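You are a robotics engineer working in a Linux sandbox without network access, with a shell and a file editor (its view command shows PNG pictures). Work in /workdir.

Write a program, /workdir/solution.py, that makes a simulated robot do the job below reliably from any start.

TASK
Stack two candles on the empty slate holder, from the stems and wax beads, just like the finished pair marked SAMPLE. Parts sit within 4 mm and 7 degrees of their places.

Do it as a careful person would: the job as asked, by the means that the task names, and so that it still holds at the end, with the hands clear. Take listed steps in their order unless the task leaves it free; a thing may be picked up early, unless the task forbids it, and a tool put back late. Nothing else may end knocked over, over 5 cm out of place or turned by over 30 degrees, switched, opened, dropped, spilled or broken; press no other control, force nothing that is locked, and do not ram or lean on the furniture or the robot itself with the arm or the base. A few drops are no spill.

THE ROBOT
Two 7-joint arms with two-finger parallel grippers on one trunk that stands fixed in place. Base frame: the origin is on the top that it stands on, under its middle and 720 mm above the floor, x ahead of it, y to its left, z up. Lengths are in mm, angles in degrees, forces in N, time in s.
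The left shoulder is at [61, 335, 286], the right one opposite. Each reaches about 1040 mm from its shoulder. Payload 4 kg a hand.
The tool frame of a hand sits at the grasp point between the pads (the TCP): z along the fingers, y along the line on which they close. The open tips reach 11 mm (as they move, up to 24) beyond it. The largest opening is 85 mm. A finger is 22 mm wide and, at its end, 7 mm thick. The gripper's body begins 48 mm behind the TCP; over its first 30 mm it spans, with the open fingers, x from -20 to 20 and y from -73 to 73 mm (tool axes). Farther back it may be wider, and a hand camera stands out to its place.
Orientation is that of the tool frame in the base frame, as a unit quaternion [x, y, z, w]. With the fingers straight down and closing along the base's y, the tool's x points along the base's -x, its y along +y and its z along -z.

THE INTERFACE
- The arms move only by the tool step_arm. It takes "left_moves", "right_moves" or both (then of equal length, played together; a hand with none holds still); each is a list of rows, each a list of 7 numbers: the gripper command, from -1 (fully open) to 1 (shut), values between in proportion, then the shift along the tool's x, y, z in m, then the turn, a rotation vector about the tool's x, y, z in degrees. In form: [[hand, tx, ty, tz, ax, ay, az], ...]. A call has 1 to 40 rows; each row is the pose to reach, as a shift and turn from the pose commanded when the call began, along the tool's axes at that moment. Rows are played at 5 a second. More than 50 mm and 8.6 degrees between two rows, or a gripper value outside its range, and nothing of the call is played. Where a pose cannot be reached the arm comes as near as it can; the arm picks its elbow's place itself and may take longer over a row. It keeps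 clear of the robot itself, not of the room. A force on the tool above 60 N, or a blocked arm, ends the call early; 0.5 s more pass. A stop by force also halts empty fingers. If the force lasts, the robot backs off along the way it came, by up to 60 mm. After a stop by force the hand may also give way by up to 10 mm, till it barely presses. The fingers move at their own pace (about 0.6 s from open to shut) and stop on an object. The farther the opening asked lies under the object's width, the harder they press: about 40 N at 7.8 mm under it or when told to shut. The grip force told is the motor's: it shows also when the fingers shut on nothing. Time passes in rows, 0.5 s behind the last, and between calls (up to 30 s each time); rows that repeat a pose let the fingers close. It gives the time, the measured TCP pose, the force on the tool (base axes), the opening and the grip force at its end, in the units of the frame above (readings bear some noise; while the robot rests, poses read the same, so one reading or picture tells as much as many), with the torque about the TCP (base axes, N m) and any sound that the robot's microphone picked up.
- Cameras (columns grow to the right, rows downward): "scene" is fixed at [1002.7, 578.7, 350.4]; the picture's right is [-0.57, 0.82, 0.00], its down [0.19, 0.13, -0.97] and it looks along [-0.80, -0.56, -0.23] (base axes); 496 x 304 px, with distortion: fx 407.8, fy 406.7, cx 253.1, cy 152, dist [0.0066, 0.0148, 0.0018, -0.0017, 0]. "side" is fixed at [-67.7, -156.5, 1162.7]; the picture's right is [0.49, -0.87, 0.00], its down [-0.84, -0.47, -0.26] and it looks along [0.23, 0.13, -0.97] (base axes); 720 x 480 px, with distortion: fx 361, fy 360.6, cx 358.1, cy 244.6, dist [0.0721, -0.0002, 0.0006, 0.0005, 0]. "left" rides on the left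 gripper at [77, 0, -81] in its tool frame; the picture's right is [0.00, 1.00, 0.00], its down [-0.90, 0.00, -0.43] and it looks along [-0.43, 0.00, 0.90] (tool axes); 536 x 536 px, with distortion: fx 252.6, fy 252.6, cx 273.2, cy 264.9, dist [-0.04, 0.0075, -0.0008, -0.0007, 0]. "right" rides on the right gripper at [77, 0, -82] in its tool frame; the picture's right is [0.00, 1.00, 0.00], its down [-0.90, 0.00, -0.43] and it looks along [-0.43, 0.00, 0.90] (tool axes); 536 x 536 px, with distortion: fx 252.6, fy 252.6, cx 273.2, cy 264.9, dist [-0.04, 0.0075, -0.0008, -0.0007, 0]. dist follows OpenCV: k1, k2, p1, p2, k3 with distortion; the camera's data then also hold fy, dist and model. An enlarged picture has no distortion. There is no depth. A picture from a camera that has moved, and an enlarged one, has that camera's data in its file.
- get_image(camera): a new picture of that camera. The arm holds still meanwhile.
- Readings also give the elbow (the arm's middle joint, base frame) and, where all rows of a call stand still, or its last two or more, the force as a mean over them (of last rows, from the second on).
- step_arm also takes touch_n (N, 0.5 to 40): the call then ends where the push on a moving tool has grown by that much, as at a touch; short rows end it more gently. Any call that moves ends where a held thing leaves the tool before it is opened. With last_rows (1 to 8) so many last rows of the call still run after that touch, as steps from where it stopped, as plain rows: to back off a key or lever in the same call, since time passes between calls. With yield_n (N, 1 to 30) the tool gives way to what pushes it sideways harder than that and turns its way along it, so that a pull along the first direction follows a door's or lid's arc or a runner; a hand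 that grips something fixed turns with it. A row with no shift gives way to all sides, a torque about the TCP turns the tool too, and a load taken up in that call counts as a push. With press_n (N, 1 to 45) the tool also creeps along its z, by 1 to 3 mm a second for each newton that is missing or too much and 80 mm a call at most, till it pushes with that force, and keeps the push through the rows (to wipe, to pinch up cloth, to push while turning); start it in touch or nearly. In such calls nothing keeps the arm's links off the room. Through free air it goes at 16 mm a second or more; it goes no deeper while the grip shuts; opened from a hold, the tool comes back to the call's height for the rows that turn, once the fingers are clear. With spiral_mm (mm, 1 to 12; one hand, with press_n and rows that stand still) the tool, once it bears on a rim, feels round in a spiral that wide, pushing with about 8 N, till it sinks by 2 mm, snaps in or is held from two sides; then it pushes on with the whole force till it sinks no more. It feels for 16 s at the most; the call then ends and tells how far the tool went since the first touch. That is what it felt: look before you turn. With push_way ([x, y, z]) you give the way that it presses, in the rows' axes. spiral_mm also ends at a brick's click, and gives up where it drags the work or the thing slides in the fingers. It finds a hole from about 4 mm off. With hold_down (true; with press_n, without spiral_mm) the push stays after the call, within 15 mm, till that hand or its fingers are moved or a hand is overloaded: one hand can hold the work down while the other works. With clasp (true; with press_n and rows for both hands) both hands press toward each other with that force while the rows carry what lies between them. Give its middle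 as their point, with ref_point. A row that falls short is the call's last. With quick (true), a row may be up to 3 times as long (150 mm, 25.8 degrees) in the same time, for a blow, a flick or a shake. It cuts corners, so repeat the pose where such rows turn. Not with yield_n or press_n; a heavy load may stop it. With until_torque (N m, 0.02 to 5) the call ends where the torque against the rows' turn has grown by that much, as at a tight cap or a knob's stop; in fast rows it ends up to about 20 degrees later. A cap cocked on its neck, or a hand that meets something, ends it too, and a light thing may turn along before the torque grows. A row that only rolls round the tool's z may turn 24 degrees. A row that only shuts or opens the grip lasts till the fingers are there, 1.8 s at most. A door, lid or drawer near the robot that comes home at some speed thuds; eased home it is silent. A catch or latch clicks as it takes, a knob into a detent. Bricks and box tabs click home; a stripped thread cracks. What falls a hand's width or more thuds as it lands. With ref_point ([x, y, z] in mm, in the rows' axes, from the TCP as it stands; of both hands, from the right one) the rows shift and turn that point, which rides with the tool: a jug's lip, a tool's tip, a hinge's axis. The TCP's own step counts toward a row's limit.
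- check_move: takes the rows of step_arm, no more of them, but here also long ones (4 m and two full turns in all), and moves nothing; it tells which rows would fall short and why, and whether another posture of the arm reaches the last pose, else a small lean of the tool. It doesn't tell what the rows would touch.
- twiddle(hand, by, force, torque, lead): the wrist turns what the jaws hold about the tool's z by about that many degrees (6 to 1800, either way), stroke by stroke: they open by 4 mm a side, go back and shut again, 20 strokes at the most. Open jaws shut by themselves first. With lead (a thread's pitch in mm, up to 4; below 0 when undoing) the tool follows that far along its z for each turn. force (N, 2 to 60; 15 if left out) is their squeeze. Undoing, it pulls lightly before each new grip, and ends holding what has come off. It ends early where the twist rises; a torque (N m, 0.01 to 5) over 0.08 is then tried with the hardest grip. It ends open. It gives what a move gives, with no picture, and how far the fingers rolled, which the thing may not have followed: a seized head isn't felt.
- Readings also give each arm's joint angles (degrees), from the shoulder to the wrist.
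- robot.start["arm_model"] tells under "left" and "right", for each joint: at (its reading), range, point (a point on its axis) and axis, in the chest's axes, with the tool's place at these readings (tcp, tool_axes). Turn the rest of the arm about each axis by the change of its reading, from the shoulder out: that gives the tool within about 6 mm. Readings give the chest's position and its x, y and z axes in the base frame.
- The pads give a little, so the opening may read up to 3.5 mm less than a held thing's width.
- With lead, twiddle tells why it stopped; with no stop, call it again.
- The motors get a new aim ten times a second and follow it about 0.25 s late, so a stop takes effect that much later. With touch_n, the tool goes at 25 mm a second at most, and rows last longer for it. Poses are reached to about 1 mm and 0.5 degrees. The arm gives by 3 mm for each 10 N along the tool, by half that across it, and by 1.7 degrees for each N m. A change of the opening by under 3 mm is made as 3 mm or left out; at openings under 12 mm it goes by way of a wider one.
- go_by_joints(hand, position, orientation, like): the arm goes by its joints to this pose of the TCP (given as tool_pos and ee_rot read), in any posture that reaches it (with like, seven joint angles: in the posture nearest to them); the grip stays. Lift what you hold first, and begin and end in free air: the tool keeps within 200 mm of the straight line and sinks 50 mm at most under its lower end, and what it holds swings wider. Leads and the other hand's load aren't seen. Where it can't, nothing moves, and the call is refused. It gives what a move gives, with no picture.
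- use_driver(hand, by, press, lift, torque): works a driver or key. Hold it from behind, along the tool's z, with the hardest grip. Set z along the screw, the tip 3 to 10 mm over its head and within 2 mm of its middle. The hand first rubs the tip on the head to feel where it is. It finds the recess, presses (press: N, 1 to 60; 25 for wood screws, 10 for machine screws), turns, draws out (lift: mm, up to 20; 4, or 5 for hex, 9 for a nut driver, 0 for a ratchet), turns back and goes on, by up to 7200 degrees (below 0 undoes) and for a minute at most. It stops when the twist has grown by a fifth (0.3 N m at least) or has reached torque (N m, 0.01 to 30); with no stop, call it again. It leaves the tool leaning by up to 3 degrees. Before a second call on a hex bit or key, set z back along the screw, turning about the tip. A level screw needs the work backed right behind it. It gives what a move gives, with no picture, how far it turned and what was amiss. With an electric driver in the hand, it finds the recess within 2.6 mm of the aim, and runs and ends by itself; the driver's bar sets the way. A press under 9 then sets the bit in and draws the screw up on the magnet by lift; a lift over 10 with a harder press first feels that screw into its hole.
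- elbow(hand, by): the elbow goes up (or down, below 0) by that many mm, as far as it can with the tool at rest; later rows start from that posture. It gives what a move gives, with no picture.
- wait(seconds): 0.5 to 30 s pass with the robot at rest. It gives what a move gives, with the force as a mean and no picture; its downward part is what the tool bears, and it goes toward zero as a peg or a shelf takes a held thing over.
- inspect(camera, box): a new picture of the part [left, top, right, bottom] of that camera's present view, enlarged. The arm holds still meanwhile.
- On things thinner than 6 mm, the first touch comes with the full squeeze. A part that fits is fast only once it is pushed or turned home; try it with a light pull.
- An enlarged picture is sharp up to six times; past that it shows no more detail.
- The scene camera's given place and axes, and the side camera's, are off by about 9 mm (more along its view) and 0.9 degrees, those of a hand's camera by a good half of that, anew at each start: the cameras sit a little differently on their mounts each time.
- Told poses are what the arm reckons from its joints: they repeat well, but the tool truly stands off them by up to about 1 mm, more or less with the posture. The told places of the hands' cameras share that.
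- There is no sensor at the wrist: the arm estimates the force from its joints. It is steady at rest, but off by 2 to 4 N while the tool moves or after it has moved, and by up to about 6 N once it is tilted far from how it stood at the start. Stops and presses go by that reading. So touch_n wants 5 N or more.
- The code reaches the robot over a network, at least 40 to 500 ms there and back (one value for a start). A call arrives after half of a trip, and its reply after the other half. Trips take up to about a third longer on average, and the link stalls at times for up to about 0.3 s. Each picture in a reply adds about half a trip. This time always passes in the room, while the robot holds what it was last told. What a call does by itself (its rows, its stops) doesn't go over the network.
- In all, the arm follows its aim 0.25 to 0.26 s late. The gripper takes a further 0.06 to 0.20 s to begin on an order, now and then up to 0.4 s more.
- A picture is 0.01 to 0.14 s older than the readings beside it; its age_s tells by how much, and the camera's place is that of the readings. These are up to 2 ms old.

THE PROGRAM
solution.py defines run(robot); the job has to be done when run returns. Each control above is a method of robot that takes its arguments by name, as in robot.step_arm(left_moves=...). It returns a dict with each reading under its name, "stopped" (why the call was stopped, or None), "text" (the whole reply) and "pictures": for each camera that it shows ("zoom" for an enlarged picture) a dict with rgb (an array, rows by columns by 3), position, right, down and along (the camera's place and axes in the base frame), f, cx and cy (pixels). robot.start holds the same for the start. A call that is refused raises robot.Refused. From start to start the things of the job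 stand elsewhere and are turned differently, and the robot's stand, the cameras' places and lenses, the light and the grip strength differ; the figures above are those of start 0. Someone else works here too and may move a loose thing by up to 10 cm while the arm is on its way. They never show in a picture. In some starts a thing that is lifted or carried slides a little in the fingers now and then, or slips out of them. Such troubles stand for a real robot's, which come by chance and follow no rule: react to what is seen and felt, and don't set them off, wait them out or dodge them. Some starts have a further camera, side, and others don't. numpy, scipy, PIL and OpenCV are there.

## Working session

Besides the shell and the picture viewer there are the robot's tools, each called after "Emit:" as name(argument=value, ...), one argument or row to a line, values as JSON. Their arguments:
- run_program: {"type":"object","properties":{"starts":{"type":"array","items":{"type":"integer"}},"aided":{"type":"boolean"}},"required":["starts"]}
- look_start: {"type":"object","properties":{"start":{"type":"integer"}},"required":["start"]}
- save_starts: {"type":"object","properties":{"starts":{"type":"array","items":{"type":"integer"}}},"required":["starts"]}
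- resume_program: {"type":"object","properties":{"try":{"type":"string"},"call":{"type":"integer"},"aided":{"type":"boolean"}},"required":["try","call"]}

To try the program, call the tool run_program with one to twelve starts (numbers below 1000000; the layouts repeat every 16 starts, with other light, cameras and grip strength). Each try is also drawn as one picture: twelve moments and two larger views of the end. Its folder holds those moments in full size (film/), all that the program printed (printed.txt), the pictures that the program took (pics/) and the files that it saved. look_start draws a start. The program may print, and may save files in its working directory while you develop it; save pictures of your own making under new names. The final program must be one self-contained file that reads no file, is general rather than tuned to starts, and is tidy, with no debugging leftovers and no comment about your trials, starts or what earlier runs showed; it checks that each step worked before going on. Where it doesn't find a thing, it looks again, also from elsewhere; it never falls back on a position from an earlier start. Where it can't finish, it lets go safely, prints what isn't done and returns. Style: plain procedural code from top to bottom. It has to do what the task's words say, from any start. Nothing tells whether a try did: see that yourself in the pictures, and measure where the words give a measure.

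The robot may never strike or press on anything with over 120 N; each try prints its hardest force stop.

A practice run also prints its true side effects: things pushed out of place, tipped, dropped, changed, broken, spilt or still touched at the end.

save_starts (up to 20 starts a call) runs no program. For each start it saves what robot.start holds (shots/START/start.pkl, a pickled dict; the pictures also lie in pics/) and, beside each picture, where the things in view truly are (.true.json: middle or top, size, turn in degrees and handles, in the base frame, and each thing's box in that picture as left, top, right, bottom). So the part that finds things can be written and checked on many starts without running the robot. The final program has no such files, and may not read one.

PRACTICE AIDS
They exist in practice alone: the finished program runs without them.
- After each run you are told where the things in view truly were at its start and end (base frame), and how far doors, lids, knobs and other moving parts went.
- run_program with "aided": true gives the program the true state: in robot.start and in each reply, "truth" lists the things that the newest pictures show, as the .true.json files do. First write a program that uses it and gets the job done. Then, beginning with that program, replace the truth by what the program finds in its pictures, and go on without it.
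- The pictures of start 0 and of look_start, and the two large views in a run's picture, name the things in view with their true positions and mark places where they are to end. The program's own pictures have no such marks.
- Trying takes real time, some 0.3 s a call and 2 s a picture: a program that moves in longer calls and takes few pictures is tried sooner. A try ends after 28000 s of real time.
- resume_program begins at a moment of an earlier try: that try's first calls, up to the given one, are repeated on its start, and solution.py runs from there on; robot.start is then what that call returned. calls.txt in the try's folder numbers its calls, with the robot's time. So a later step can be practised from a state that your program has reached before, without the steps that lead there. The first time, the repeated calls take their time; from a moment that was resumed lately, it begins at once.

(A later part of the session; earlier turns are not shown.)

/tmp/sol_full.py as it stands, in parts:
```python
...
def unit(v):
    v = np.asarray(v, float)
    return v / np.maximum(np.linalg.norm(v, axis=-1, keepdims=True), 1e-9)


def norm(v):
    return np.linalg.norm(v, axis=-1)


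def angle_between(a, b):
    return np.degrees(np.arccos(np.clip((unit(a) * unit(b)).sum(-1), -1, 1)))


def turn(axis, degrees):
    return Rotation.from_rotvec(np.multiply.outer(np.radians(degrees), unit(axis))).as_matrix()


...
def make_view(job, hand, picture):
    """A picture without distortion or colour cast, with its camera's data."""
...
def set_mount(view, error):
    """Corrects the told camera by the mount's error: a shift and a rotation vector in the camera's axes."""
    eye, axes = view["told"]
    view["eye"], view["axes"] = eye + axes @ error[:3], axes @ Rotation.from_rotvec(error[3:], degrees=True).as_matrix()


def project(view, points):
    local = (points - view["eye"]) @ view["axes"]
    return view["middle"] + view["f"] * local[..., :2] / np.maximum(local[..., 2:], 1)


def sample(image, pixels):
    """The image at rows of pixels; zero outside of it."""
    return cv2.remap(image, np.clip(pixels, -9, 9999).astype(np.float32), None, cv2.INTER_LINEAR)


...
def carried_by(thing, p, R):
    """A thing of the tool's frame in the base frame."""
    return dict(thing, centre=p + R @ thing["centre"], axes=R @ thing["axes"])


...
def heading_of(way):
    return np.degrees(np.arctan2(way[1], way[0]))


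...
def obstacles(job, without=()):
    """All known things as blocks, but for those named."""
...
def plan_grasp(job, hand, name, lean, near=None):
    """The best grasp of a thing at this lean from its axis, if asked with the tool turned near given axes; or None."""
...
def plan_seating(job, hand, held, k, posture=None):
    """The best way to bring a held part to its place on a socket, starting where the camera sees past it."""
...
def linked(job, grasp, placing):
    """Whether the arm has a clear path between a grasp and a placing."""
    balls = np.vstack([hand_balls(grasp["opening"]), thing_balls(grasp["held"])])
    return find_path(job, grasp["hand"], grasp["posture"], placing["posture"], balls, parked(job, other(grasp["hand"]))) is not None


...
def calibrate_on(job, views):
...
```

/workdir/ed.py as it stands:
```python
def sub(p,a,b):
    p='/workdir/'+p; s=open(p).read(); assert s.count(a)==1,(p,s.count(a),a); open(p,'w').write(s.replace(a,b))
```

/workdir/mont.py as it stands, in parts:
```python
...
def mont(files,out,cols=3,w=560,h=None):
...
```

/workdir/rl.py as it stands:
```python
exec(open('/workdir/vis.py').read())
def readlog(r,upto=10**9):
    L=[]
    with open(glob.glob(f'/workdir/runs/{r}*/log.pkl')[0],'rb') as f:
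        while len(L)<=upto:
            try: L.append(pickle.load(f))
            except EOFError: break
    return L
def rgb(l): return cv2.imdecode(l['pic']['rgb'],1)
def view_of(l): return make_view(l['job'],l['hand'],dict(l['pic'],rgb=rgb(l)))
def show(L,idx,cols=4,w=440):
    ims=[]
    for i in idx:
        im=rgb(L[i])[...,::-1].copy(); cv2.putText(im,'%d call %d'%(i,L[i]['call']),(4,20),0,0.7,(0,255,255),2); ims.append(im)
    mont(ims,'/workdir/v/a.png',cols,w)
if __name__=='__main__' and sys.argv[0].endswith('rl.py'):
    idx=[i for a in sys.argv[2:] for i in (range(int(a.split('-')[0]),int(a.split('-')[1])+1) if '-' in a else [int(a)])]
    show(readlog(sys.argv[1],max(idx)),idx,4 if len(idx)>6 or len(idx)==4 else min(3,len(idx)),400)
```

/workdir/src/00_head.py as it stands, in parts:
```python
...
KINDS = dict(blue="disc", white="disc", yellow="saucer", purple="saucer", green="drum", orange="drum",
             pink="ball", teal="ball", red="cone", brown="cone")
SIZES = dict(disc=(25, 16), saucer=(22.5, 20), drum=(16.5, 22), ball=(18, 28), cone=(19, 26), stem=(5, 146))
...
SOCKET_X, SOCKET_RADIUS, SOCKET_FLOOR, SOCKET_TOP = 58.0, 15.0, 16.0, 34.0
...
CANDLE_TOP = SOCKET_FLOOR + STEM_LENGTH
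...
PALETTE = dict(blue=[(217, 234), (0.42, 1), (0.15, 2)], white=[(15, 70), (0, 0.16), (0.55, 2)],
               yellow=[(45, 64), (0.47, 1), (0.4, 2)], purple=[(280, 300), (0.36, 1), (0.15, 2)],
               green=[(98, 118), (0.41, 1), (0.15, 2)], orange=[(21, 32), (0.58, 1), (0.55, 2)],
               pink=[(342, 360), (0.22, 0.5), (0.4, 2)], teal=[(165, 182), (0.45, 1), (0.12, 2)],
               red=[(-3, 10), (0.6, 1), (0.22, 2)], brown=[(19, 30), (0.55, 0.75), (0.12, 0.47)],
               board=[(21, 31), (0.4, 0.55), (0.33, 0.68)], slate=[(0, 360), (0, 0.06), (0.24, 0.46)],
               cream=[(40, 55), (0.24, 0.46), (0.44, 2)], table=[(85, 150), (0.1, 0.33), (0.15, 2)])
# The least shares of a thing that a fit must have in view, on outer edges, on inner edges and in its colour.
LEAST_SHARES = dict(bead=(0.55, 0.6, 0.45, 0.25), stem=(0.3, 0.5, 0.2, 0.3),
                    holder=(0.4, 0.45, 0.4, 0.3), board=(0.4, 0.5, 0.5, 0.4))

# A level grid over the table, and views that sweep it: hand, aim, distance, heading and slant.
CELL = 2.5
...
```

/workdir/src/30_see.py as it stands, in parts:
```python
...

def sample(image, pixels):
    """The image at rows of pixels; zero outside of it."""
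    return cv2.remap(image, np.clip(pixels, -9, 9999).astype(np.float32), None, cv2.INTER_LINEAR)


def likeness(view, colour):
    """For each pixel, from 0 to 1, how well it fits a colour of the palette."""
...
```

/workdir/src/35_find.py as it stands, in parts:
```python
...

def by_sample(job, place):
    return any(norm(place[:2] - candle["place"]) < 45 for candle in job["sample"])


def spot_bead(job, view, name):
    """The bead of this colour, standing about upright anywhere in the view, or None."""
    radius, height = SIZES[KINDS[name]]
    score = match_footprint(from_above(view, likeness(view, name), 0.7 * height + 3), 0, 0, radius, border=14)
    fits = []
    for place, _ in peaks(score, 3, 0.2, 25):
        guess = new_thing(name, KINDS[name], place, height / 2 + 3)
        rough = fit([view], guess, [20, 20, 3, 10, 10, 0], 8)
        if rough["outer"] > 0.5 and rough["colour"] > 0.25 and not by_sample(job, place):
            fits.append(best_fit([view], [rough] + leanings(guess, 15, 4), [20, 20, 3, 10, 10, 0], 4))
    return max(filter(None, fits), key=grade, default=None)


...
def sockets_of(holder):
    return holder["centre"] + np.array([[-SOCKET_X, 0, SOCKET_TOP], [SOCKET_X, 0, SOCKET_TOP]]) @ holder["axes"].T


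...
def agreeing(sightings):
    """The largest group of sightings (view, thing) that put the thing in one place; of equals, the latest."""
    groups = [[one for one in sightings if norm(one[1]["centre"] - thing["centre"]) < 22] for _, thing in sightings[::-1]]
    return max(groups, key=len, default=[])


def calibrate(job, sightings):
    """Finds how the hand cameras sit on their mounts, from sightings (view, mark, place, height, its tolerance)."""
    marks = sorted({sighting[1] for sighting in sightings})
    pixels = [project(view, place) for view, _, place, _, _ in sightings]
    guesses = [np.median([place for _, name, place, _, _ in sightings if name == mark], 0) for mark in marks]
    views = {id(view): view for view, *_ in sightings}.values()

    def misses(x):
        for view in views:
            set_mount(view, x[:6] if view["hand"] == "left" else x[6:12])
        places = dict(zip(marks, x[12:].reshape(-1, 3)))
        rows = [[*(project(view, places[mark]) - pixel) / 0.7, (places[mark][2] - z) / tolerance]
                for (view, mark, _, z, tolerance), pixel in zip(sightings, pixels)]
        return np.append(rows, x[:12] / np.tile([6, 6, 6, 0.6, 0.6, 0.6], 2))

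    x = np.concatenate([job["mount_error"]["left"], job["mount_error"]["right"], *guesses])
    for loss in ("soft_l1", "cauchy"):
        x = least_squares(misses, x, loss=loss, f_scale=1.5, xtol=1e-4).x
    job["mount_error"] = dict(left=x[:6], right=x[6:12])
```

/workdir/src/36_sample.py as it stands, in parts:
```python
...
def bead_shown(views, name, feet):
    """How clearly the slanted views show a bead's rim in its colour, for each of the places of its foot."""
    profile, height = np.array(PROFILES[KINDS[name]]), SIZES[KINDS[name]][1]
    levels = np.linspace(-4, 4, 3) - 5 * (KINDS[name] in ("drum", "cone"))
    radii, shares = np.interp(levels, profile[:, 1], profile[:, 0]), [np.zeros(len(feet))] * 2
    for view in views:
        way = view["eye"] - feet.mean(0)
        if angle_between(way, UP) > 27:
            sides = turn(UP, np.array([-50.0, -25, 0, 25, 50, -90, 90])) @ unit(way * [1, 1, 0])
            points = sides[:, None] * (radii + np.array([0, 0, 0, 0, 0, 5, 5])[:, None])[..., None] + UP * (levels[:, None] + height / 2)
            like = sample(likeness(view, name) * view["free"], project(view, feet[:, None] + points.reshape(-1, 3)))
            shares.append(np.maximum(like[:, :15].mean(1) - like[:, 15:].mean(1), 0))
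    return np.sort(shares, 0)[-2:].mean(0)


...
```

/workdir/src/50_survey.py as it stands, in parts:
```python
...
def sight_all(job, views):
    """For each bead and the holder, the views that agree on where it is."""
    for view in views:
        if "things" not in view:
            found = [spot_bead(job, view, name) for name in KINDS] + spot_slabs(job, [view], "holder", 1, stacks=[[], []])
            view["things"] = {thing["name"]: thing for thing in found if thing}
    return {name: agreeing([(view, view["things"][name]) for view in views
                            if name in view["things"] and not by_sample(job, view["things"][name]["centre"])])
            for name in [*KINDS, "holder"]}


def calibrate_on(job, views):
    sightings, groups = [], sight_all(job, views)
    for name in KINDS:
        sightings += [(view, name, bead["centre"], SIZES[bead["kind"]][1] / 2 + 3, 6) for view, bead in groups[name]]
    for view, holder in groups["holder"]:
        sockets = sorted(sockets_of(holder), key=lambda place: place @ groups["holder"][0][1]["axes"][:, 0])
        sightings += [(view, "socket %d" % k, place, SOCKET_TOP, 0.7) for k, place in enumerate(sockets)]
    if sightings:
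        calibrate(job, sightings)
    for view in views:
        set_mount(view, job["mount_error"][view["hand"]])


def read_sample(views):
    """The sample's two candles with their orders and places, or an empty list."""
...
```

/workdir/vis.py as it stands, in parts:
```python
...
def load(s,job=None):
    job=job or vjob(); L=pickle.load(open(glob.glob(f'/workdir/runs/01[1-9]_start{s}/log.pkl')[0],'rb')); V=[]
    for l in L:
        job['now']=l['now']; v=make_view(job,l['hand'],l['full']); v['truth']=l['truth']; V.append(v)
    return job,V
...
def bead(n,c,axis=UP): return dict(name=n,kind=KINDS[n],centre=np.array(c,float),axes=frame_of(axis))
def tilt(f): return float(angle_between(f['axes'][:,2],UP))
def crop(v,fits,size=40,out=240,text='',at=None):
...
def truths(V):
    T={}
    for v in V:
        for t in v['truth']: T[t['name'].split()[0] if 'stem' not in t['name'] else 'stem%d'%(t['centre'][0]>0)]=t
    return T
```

View /workdir/v/a.png

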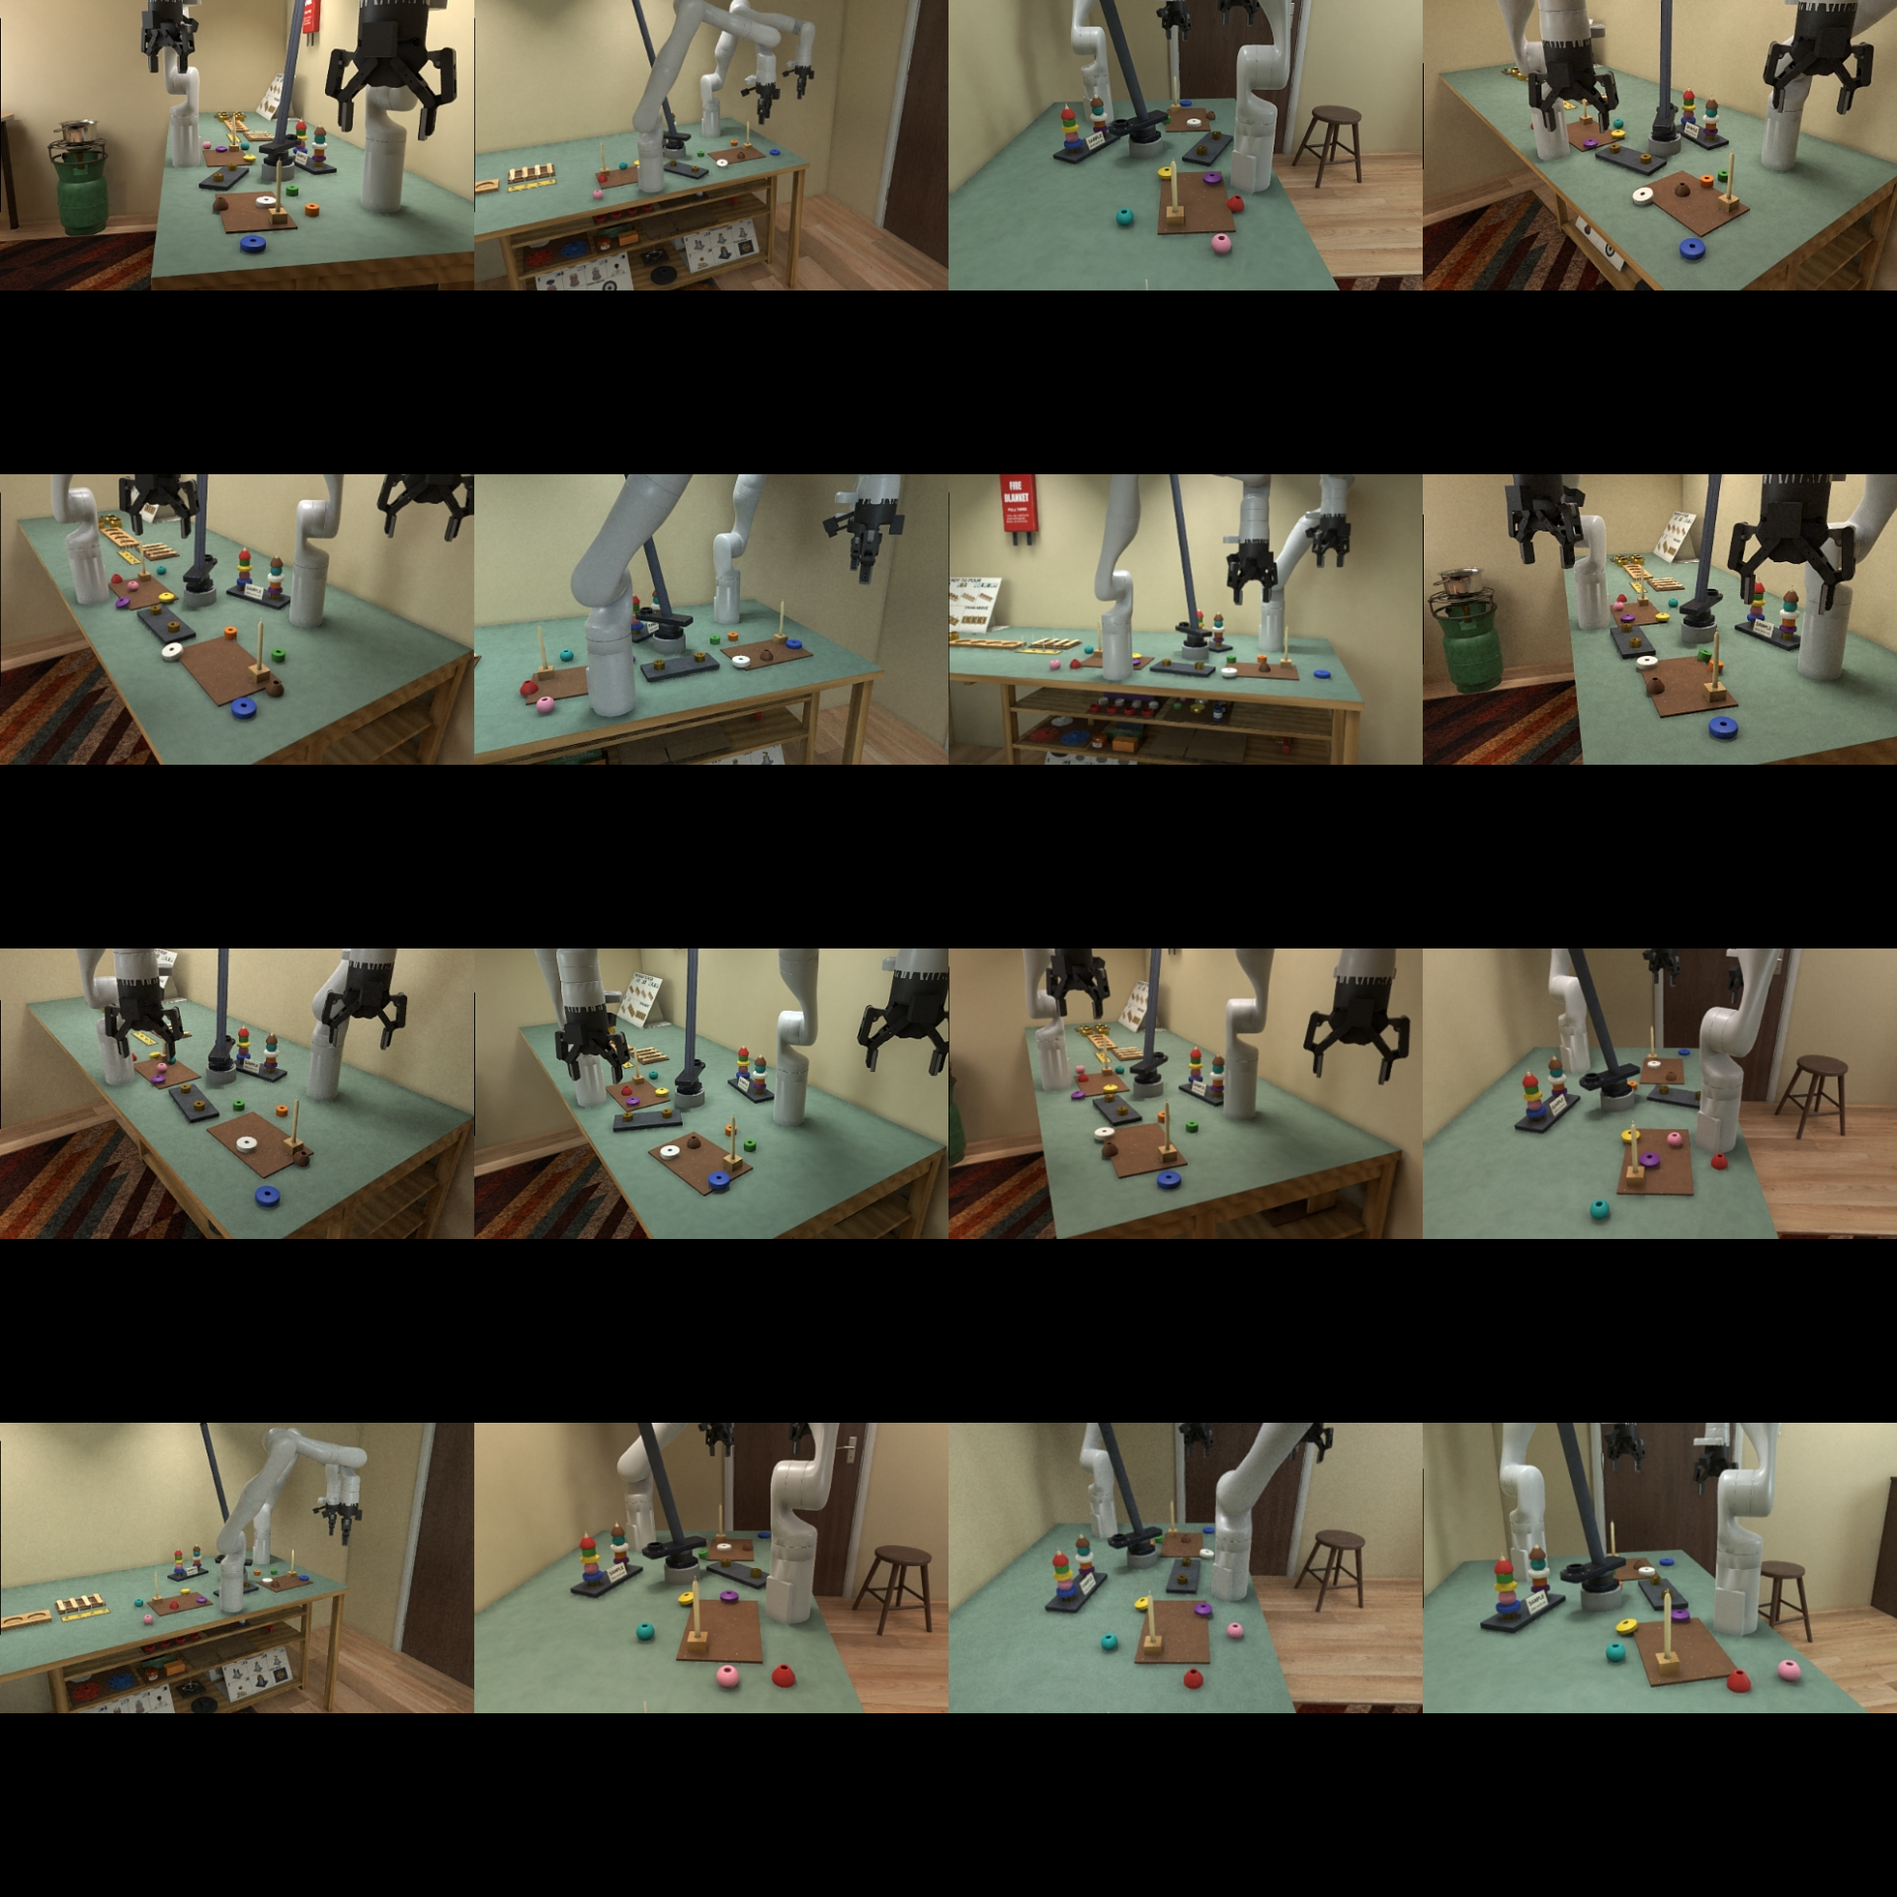

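```bash
cd /workdir && cat > t6.py <<'E'
exec(open('rl.py').read().split("if __name__")[0])
ims=[]
for r,idx in [('014_start5',[4,7,11,12,13,14]),('014_start1',[4,7,11,12,13,14])]:
    L=readlog(r,max(idx))
    S=[t for l in L for t in l['truth'] if 'sample' in t['name']][0]
    for i in idx:
        v=view_of(L[i]); way=v['eye']-S['centre']
        ims.append(crop(v,[],115,300,'%d %s h%.0f s%.0f d%.0f'%(i,L[i]['hand'],heading_of(-way),angle_between(way,UP),norm(way)),at=np.array(S['centre'])))
mont(ims,'v/a.png',6,300)
E
python t6.py
```

```text
(no output)
```

View /workdir/v/a.png

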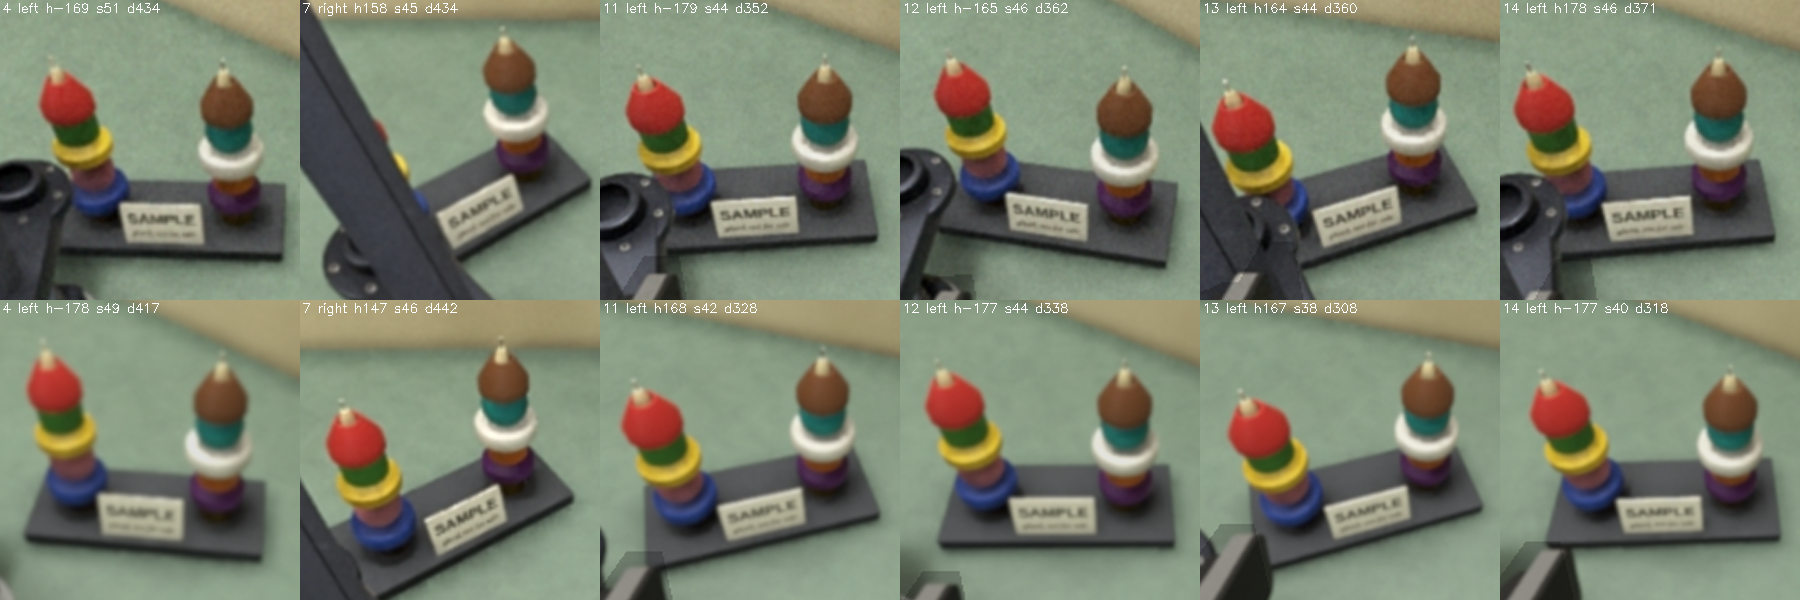

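```bash
cd /workdir && cat > surveys.py <<'E'
exec(open('/workdir/rl.py').read().split("if __name__")[0])
RUNS=['011_start%d'%s for s in range(16,24)]+['013_start4']+['014_start%d'%s for s in (0,1,2,3,5,6)]
def load_survey(r,n=11):
    if r.startswith('011'):
        job,V=load(int(r[9:])); job.update(sample=[],things={},boards=[],holder=None); return job,V
    L=readlog(r,n)[:n]; job=L[0]['job']; job['sample']=[]; V=[]
    for l in L:
        job['now']=l['job']['now']; v=make_view(job,l['hand'],dict(l['pic'],rgb=rgb(l))); v['truth']=l['truth']; V.append(v)
    return job,V
def calibrated(r):
    job,V=load_survey(r); f=f'/workdir/v/mount_{r}.pkl'
    if not os.path.exists(f):
        calibrate_on(job,V); pickle.dump(job['mount_error'],open(f,'wb'))
    job['mount_error']=pickle.load(open(f,'rb'))
    for v in V: set_mount(v,job['mount_error'][v['hand']])
    return job,V
E
cat > t7.py <<'E'
exec(open('surveys.py').read())
from multiprocessing import Pool
def one(r):
    cv2.setNumThreads(1)
    job,V=calibrated(r); S=truths(V)['stacking']; ax=turn(UP,float(S['yaw']))[:,0]; ax=ax*np.sign(ax[0]+ax[1])
    out=r[4:]
    for name,z,rad,sg in (('orange',60,16.5,1),('brown',126,18,1),('purple',44,22.5,1),('pink',61,18,-1)):
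        out+=' | '+name[:3]
        for v in (V[4],V[7]):
            c=np.array([*(np.array(S['centre'])+58*sg*ax)[:2],z]); sides=turn(UP,np.array([-25.,0,25]))@unit((v['eye']-c)*[1,1,0])
            h=np.median(sample(v['hsv'],project(v,c+sides*rad)[None])[0],0); out+=' %3d %.2f %.2f,'%tuple(h)
    return out
with Pool(2) as p:
    for s in p.map(one,RUNS): print(s)
E
export OMP_NUM_THREADS=1; time python t7.py
```

```text
start16 | ora  24 0.79 0.40,  20 0.72 0.38, | bro  26 0.59 0.33,  26 0.55 0.33, | pur 294 0.47 0.23, 298 0.44 0.23, | pin 353 0.38 0.34, 342 0.34 0.36,
start17 | ora  23 0.77 0.44,  22 0.73 0.38, | bro  25 0.58 0.35,  25 0.56 0.38, | pur 292 0.46 0.25, 304 0.43 0.20, | pin 341 0.33 0.37, 313 0.27 0.32,
start18 | ora  23 0.74 0.48,  20 0.70 0.44, | bro  25 0.58 0.34,  25 0.55 0.37, | pur 300 0.42 0.25, 292 0.46 0.23, | pin 341 0.34 0.33, 324 0.31 0.35,
start19 | ora  22 0.73 0.40,  21 0.70 0.39, | bro  27 0.58 0.31,  25 0.54 0.35, | pur 298 0.41 0.22, 300 0.44 0.22, | pin 345 0.33 0.33, 336 0.32 0.36,
start20 | ora  24 0.74 0.49,  24 0.76 0.54, | bro  26 0.56 0.36,  25 0.55 0.42, | pur 290 0.49 0.28, 288 0.49 0.30, | pin 345 0.31 0.33, 329 0.29 0.31,
start21 | ora  23 0.76 0.39,  18 0.67 0.38, | bro  26 0.59 0.32,  27 0.54 0.32, | pur 300 0.41 0.21, 306 0.40 0.17, | pin 347 0.35 0.33, 222 0.11 0.26,
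start22 | ora  24 0.77 0.41,  18 0.64 0.39, | bro  25 0.59 0.34,  27 0.49 0.34, | pur 294 0.46 0.24, 299 0.40 0.22, | pin  42 0.30 0.50, 313 0.29 0.36,
start23 | ora  22 0.72 0.44,  21 0.70 0.41, | bro  26 0.56 0.33,  25 0.55 0.38, | pur 294 0.46 0.24, 294 0.46 0.24, | pin 337 0.32 0.32, 344 0.32 0.34,
start4 | ora  24 0.75 0.56,  21 0.72 0.55, | bro  26 0.53 0.36,  25 0.55 0.39, | pur 291 0.45 0.27, 288 0.49 0.31, | pin 342 0.29 0.33, 318 0.27 0.32,
start0 | ora  25 0.78 0.38,  23 0.77 0.42, | bro  25 0.60 0.33,  24 0.58 0.33, | pur 293 0.46 0.23, 293 0.47 0.21, | pin 353 0.40 0.39, 348 0.38 0.36,
start1 | ora  22 0.72 0.43,  20 0.71 0.41, | bro  26 0.56 0.32,  26 0.56 0.37, | pur 298 0.43 0.23, 306 0.44 0.19, | pin 330 0.31 0.32, 321 0.28 0.34,
start2 | ora  21 0.70 0.45,  21 0.70 0.45, | bro  29 0.56 0.32,  26 0.54 0.38, | pur 302 0.41 0.23, 294 0.47 0.26, | pin 340 0.32 0.36, 331 0.32 0.39,
start3 | ora  21 0.72 0.41,  23 0.70 0.37, | bro  27 0.57 0.31,  26 0.54 0.36, | pur 301 0.43 0.22, 295 0.44 0.21, | pin 342 0.34 0.32, 340 0.33 0.38,
start5 | ora  23 0.78 0.37,  22 0.74 0.36, | bro  25 0.60 0.32,  26 0.56 0.32, | pur 298 0.44 0.21, 306 0.42 0.20, | pin 337 0.34 0.29, 226 0.12 0.28,
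start6 | ora  22 0.69 0.41,  18 0.62 0.31, | bro  27 0.55 0.32,  28 0.49 0.32, | pur 296 0.39 0.22, 302 0.42 0.20, | pin  43 0.32 0.52, 307 0.29 0.33,
real	2m26.556s
user	4m11.239s
sys	0m1.994s
```

```bash
cd /workdir && cat ed.py && cat > e1.py <<'E'
from ed import sub
sub('src/00_head.py','''(0.1, 0.33), (0.15, 2)])
''','''(0.1, 0.33), (0.15, 2)])
# On a stem the flanks of a bead lie in the shade of the beads above it.
PALETTE.update({name + " flank": PALETTE[name] for name in KINDS})
PALETTE.update({"orange flank": [(18, 32), (0.68, 1), (0.3, 2)], "brown flank": [(22, 31), (0.5, 0.62), (0.15, 0.47)],
                "pink flank": [(325, 360), (0.25, 0.5), (0.28, 2)], "purple flank": [(280, 305), (0.38, 1), (0.15, 2)]})
''')
sub('src/36_sample.py','likeness(view, name) * view["free"]','likeness(view, name + " flank") * view["free"]')
sub('src/35_find.py','''    """Finds how the hand cameras sit on their mounts, from sightings (view, mark, place, height, its tolerance)."""
    marks = sorted({sighting[1] for sighting in sightings})
    pixels = [project(view, place) for view, _, place, _, _ in sightings]
    guesses = [np.median([place for _, name, place, _, _ in sightings if name == mark], 0) for mark in marks]
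    views = {id(view): view for view, *_ in sightings}.values()

    def misses(x):
        for view in views:
            set_mount(view, x[:6] if view["hand"] == "left" else x[6:12])
        places = dict(zip(marks, x[12:].reshape(-1, 3)))
        rows = [[*(project(view, places[mark]) - pixel) / 0.7, (places[mark][2] - z) / tolerance]
                for (view, mark, _, z, tolerance), pixel in zip(sightings, pixels)]
''','''    """Finds how the hand cameras sit on their mounts, from sightings (view, mark, pixel, height, its tolerance)."""
    marks = sorted({sighting[1] for sighting in sightings})
    guesses = [np.median([cast(view, pixel, z) for view, name, pixel, z, _ in sightings if name == mark], 0) for mark in marks]
    views = {id(view): view for view, *_ in sightings}.values()

    def misses(x):
        for view in views:
            set_mount(view, x[:6] if view["hand"] == "left" else x[6:12])
        places = dict(zip(marks, x[12:].reshape(-1, 3)))
        rows = [[*(project(view, places[mark]) - pixel) / 0.7, (places[mark][2] - z) / tolerance]
                for view, mark, pixel, z, tolerance in sightings]
''')
sub('src/30_see.py','''def sample(image, pixels):''','''def cast(view, pixel, z):
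    """The point at a height that a pixel shows."""
    way = view["axes"] @ np.append((pixel - view["middle"]) / view["f"], 1)
    return view["eye"] + way * (z - view["eye"][2]) / min(way[2], -0.05)


def sample(image, pixels):''')
sub('src/50_survey.py','''            view["things"] = {thing["name"]: thing for thing in found if thing}
    return {name: agreeing([(view, view["things"][name]) for view in views
                            if name in view["things"] and not by_sample(job, view["things"][name]["centre"])])
            for name in [*KINDS, "holder"]}
''','''            view["things"] = {thing["name"]: dict(thing, pixel=project(view, thing["centre"]), ends=project(view, sockets_of(thing)))
                              for thing in found if thing}
        for thing in view["things"].values():
            thing["centre"] = cast(view, thing["pixel"], thing["centre"][2])
    return {name: agreeing([(view, view["things"][name]) for view in views
                            if name in view["things"] and not by_sample(job, view, view["things"][name]["centre"])])
            for name in [*KINDS, "holder"]}
''')
sub('src/50_survey.py','''(view, name, bead["centre"], SIZES''','''(view, name, bead["pixel"], SIZES''')
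sub('src/50_survey.py','''        sockets = sorted(sockets_of(holder), key=lambda place: place @ groups["holder"][0][1]["axes"][:, 0])
        sightings += [(view, "socket %d" % k, place, SOCKET_TOP, 0.7) for k, place in enumerate(sockets)]
''','''        ends = holder["ends"][::1 if holder["axes"][:, 0] @ groups["holder"][0][1]["axes"][:, 0] > 0 else -1]
        sightings += [(view, "socket %d" % k, pixel, SOCKET_TOP, 0.7) for k, pixel in enumerate(ends)]
''')
sub('src/35_find.py','''def by_sample(job, place):
    return any(norm(place[:2] - candle["place"]) < 45 for candle in job["sample"])
''','''def by_sample(job, view, place):
    """Whether the line of sight to a place passes through a candle of the sample."""
    line = np.array([cast(view, project(view, place), z)[:2] for z in np.arange(SOCKET_TOP, CANDLE_TOP, 8)])
    return any(norm(line - candle["place"]).min() < 26 for candle in job["sample"])
''')
sub('src/35_find.py','not by_sample(job, place):','not by_sample(job, view, guess["centre"]):')
E
python e1.py && cat > t8.py <<'E'
exec(open('surveys.py').read())
from multiprocessing import Pool
def one(r):
    cv2.setNumThreads(1)
    job,V=calibrated(r); s=read_sample(V); s=sorted(s,key=lambda c:c['place'].sum())
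    ok=[c['order'] for c in s]==[['blue','pink','yellow','green','red'],['purple','orange','white','teal','brown']]
    return r,ok,[(round(float(c['weakest']),2),round(float(c['worth']),2)) for c in s]
with Pool(2) as p:
    for s in p.map(one,RUNS): print(*s)
E
export OMP_NUM_THREADS=1; time python t8.py
```

```text
def sub(p,a,b):
    p='/workdir/'+p; s=open(p).read(); assert s.count(a)==1,(p,s.count(a),a); open(p,'w').write(s.replace(a,b))
011_start16 True [(0.78, 4.76), (0.74, 4.68)]
011_start17 True [(0.55, 4.66), (0.7, 4.42)]
011_start18 True [(0.51, 4.5), (0.91, 4.91)]
011_start19 True [(0.51, 4.39), (0.86, 4.84)]
011_start20 True [(0.51, 4.28), (0.94, 4.93)]
011_start21 True [(0.51, 4.21), (0.86, 4.81)]
011_start22 True [(0.54, 4.52), (0.86, 4.89)]
011_start23 True [(0.57, 4.67), (0.62, 4.29)]
013_start4 True [(0.76, 4.8), (0.94, 4.95)]
014_start0 True [(0.55, 4.62), (0.7, 4.51)]
014_start1 True [(0.31, 4.19), (0.89, 4.82)]
014_start2 True [(0.56, 4.45), (0.91, 4.88)]
014_start3 True [(0.48, 4.47), (0.76, 4.84)]
014_start5 True [(0.5, 4.19), (0.47, 3.8)]
014_start6 True [(0.4, 4.31), (0.8, 4.84)]
real	1m25.248s
user	2m28.272s
sys	0m3.092s
```

```bash
cd /workdir && tail -5 runs/014_start1/trace.txt | cut -c1-250; grep -v "None stem" runs/014_start6/trace.txt | cut -c1-250 | head -40
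```

```text
[254|57|755]    held 34.7
[258|59|764]    in hand <[7.0, -161.7, 188.0] t0.4 err[-2.0, -2.7, -2.0] t0 0.68/1.00/1.00/0.99> stem <[53.4, -147.7, 88.9] t3.2 err[-2.6, -2.7, -0.1] t4 1.00/0.99/0.62/1.00> socket [56.4, -145.4, 34.0] drop 0.0
[260|59|775]    lowered 0.4 None
[263|60|781]    check <[56.4, -145.7, 63.7] t0.4 err[-2.6, -1.7, -0.3] t0 1.00/0.88/0.68/0.78>
[268|62|788] yellow left 32 room 1.00 measured <[-97.2, -171.8, 10.0] t0.1 err[-3.2, -1.8, -6.0] t0 1.00/1.00/0.99/1.00>
[175|41|566] first stem left 20 room 1.00 measured <[-174.5, -297.8, 78.8] t0.6 err[5.5, 6.2, -0.2] t0 1.00/0.78/0.27/1.00>
[177|41|572]    down [0.4, 0.3, -0.4] None
[179|41|576]    held 8.7
[184|42|584]    holder has moved False <[131.3, -135.7, -3.6] t0.0 0.95/0.57/0.61/0.83>
[190|44|604]    holder has moved True <[126.2, -132.6, 0.0] t0.0 0.83/0.89/0.75/0.83>
[193|46|605]    in hand <[60.7, -151.3, 128.0] t0.7 err[-8.3, 5.7, -1.0] t1 1.00/0.79/0.77/1.00> stem [] socket [79.2, -166.4, 34.0] drop 0.0
[195|46|611]    lowered -1.2 None
[198|47|615]    check <[78.8, -167.1, 89.0] t0.4 err[-7.2, 3.9, -0.0] t1 1.00/1.00/1.00/1.00>
[203|49|622] second stem left 20 room 1.00 measured None
[211|53|635] second stem left 20 room 1.00 measured <[299.9, 159.5, 79.1] t0.8 err[4.9, -6.5, 0.1] t0 1.00/0.61/1.00/0.97>
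[213|53|640]    down [0.5, 0.3, 1.0] None
[215|53|644]    held 9.6
[218|54|648]    holder has moved False <[126.5, -132.9, 0.0] t0.0 0.88/0.96/0.78/0.83>
[225|57|657]    in hand <[156.9, -119.4, 131.0] t0.3 err[-6.1, -7.4, 2.0] t1 1.00/0.77/0.92/0.94> stem [] socket [175.1, -107.5, 34.0] drop 0.0
[227|57|664]    lowered 1.4 stopped in row 18 (left hand): the force on the tool changed by as much as was asked; the commanded pose now l
[230|58|667]    check <[173.0, -107.9, 88.9] t2.8 err[-5.0, -5.9, -0.1] t1 1.00/0.93/0.93/1.00>
[239|60|693] blue right 32 room 1.00 measured <[418.5, 200.6, 2.4] t1.1 err[1.5, 1.6, -5.6] t0 1.00/0.76/0.94/1.00>
[248|62|719] blue left 52 room 0.85 measured None
[264|65|754] blue left 32 room 1.00 measured <[423.1, 205.1, 8.7] t1.6 err[6.1, 6.1, 0.7] t0 1.00/1.00/0.86/1.00>
[266|65|759]    down [0.3, -0.4, -0.3] None
[268|65|763]    held 49.9
[272|66|769]    holder has moved False <[130.5, -136.6, 0.0] t0.0 1.00/0.63/0.54/0.65>
[280|68|801]    holder has moved False <[127.6, -138.2, 0.0] t0.0 0.96/0.74/0.67/0.67>
[288|70|831]    holder has moved False <[127.6, -138.1, 0.0] t0.0 0.98/0.75/0.71/0.68>
[296|72|862]    holder has moved False <[127.8, -138.0, 0.0] t0.0 0.98/0.74/0.67/0.68>
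[304|74|892]    holder has moved False <[127.7, -138.0, 0.0] t0.0 0.99/0.76/0.73/0.68>
[312|76|923]    holder has moved False <[127.5, -137.7, 0.0] t0.0 0.98/0.77/0.69/0.68>
[320|78|954]    holder has moved False <[127.6, -138.0, 0.0] t0.0 0.98/0.73/0.71/0.68>
[334|81|994] blue left 32 room 1.00 measured <[149.6, -250.1, 8.2] t0.6 err[8.6, 2.9, 0.2] t0 1.00/1.00/0.80/1.00>
[336|81|1001]    down [0.1, -0.0, -0.5] None
[338|81|1005]    held 49.6
[341|82|1008]    holder has moved False <[127.3, -137.9, 0.0] t0.0 0.98/0.73/0.67/0.68>
[349|84|1038]    holder has moved False <[127.4, -137.9, 0.0] t0.0 0.98/0.77/0.77/0.68>
[357|86|1069]    holder has moved False <[127.7, -138.1, 0.0] t0.0 0.98/0.76/0.69/0.67>
[365|88|1099]    holder has moved False <[127.9, -138.1, 0.0] t0.0 0.98/0.74/0.60/0.67>
[373|90|1130]    holder has moved False <[127.5, -138.2, 0.0] t0.0 0.98/0.76/0.69/0.67>
[381|92|1161]    holder has moved False <[127.4, -138.3, 0.0] t0.0 0.98/0.74/0.71/0.68>
[389|94|1192]    holder has moved False <[127.5, -138.1, 0.0] t0.0 0.98/0.77/0.69/0.67>
[402|97|1232] blue left 32 room 1.00 measured <[149.7, -250.0, 8.2] t0.5 err[8.7, 2.0, 0.2] t0 1.00/1.00/0.79/1.00>
[404|97|1238]    down [0.3, -0.7, 0.6] None
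```

```bash
cd /workdir
cat > t9.py <<'E'
exec(open('rl.py').read().split("if __name__")[0])
L=readlog('014_start0'); l=L[-1]; job=l['job']; job['bare']=ON_TABLE
print({n:(t['centre'],round(tilt(t),1)) for n,t in job['things'].items()})
print([(t['name'],t['centre'],t['tilt']) for t in l['truth'] if 'purple' in t['name'] or 'board' in t['name']])
for b in job['boards']: print(b['centre'],heading_of(b['axes'][:,0]),[carried_by(k,b['centre'],b['axes'])['centre'] for k in b['blocks']])
for b in obstacles(job): print(np.round(b))
for lean in (32,25,42,52,0,15):
    for hand in HANDS:
        g=plan_grasp(job,hand,'purple',lean)
        pl=g and plan_seating(job,hand,g['held'],1,g['posture'])
        print(lean,hand,g and round(g['room'],2),pl and round(pl['room'],2), pl and linked(job,g,pl))
E
python t9.py
```

```text
{'white': (array([240.73, 112.55,  12.97]), 12.4), 'purple': (array([-143.87, -337.86,   10.27]), 1.2), 'orange': (array([211.23, 217.65,  11.78]), 3.0), 'teal': (array([-241.91, -295.2 ,   14.61]), 3.2), 'brown': (array([317.88,  29.76,  18.46]), 0.6)}
[('purple wax bead', [-140.0, -334.0, 16.0], 0), ('left bead board', [-92.0, -276.0, 15.0], 0), ('right bead board', [276.0, 92.0, 15.0], 0)]
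[274.46  90.94  -0.  ] 45.00559575034325 []
[ -91.22 -275.27   -0.  ] 44.96292849668644 []
[-166.   24. -121.  100.   42.    4.    0.   14.]
[-166.   24. -121.   58.    0.   38.    0.  165.]
[-509. -556.   90.   24.   11.    5.    0.   80.]
[-404. -476.   45.   90.   24.    5.    0.   80.]
[-491. -389.   45.   92.   65.    5.    0.   80.]
[ 121. -109.   17.  100.   42.    0.    0.   14.]
[  66. -127.    0.    0.    0.   15.    0.   34.]
[177. -92.   0.   0.   0.  15.   0.  34.]
[  66. -127.    0.    0.    0.   18.   16.  162.]
[  66. -127.    0.    0.    0.   27.   34.   50.]
[  66. -127.    0.    0.    0.   20.   50.   78.]
[  66. -127.    0.    0.    0.   24.   78.   98.]
[  66. -127.    0.    0.    0.   18.   98.  120.]
[  66. -127.    0.    0.    0.   21.  120.  146.]
[177. -92.   0.   0.   0.  18.  16. 162.]
[241. 113.  82.   2.   0.  25.  -0.  26.]
[-144. -338.   28.    0.    0.   22.   -0.   21.]
[ 211.  218. -133.    1.    0.   16.   -0.   24.]
[-242. -295.   28.    1.    0.   18.   -0.   30.]
[318.  30. 145.   0.   0.  19.   5.  32.]
32 left None None None
32 right None None None
25 left None None None
25 right None None None
42 left None None None
42 right None None None
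52 left None None None
52 right None None None
0 left None None None
0 right None None None
15 left None None None
15 right None None None
```

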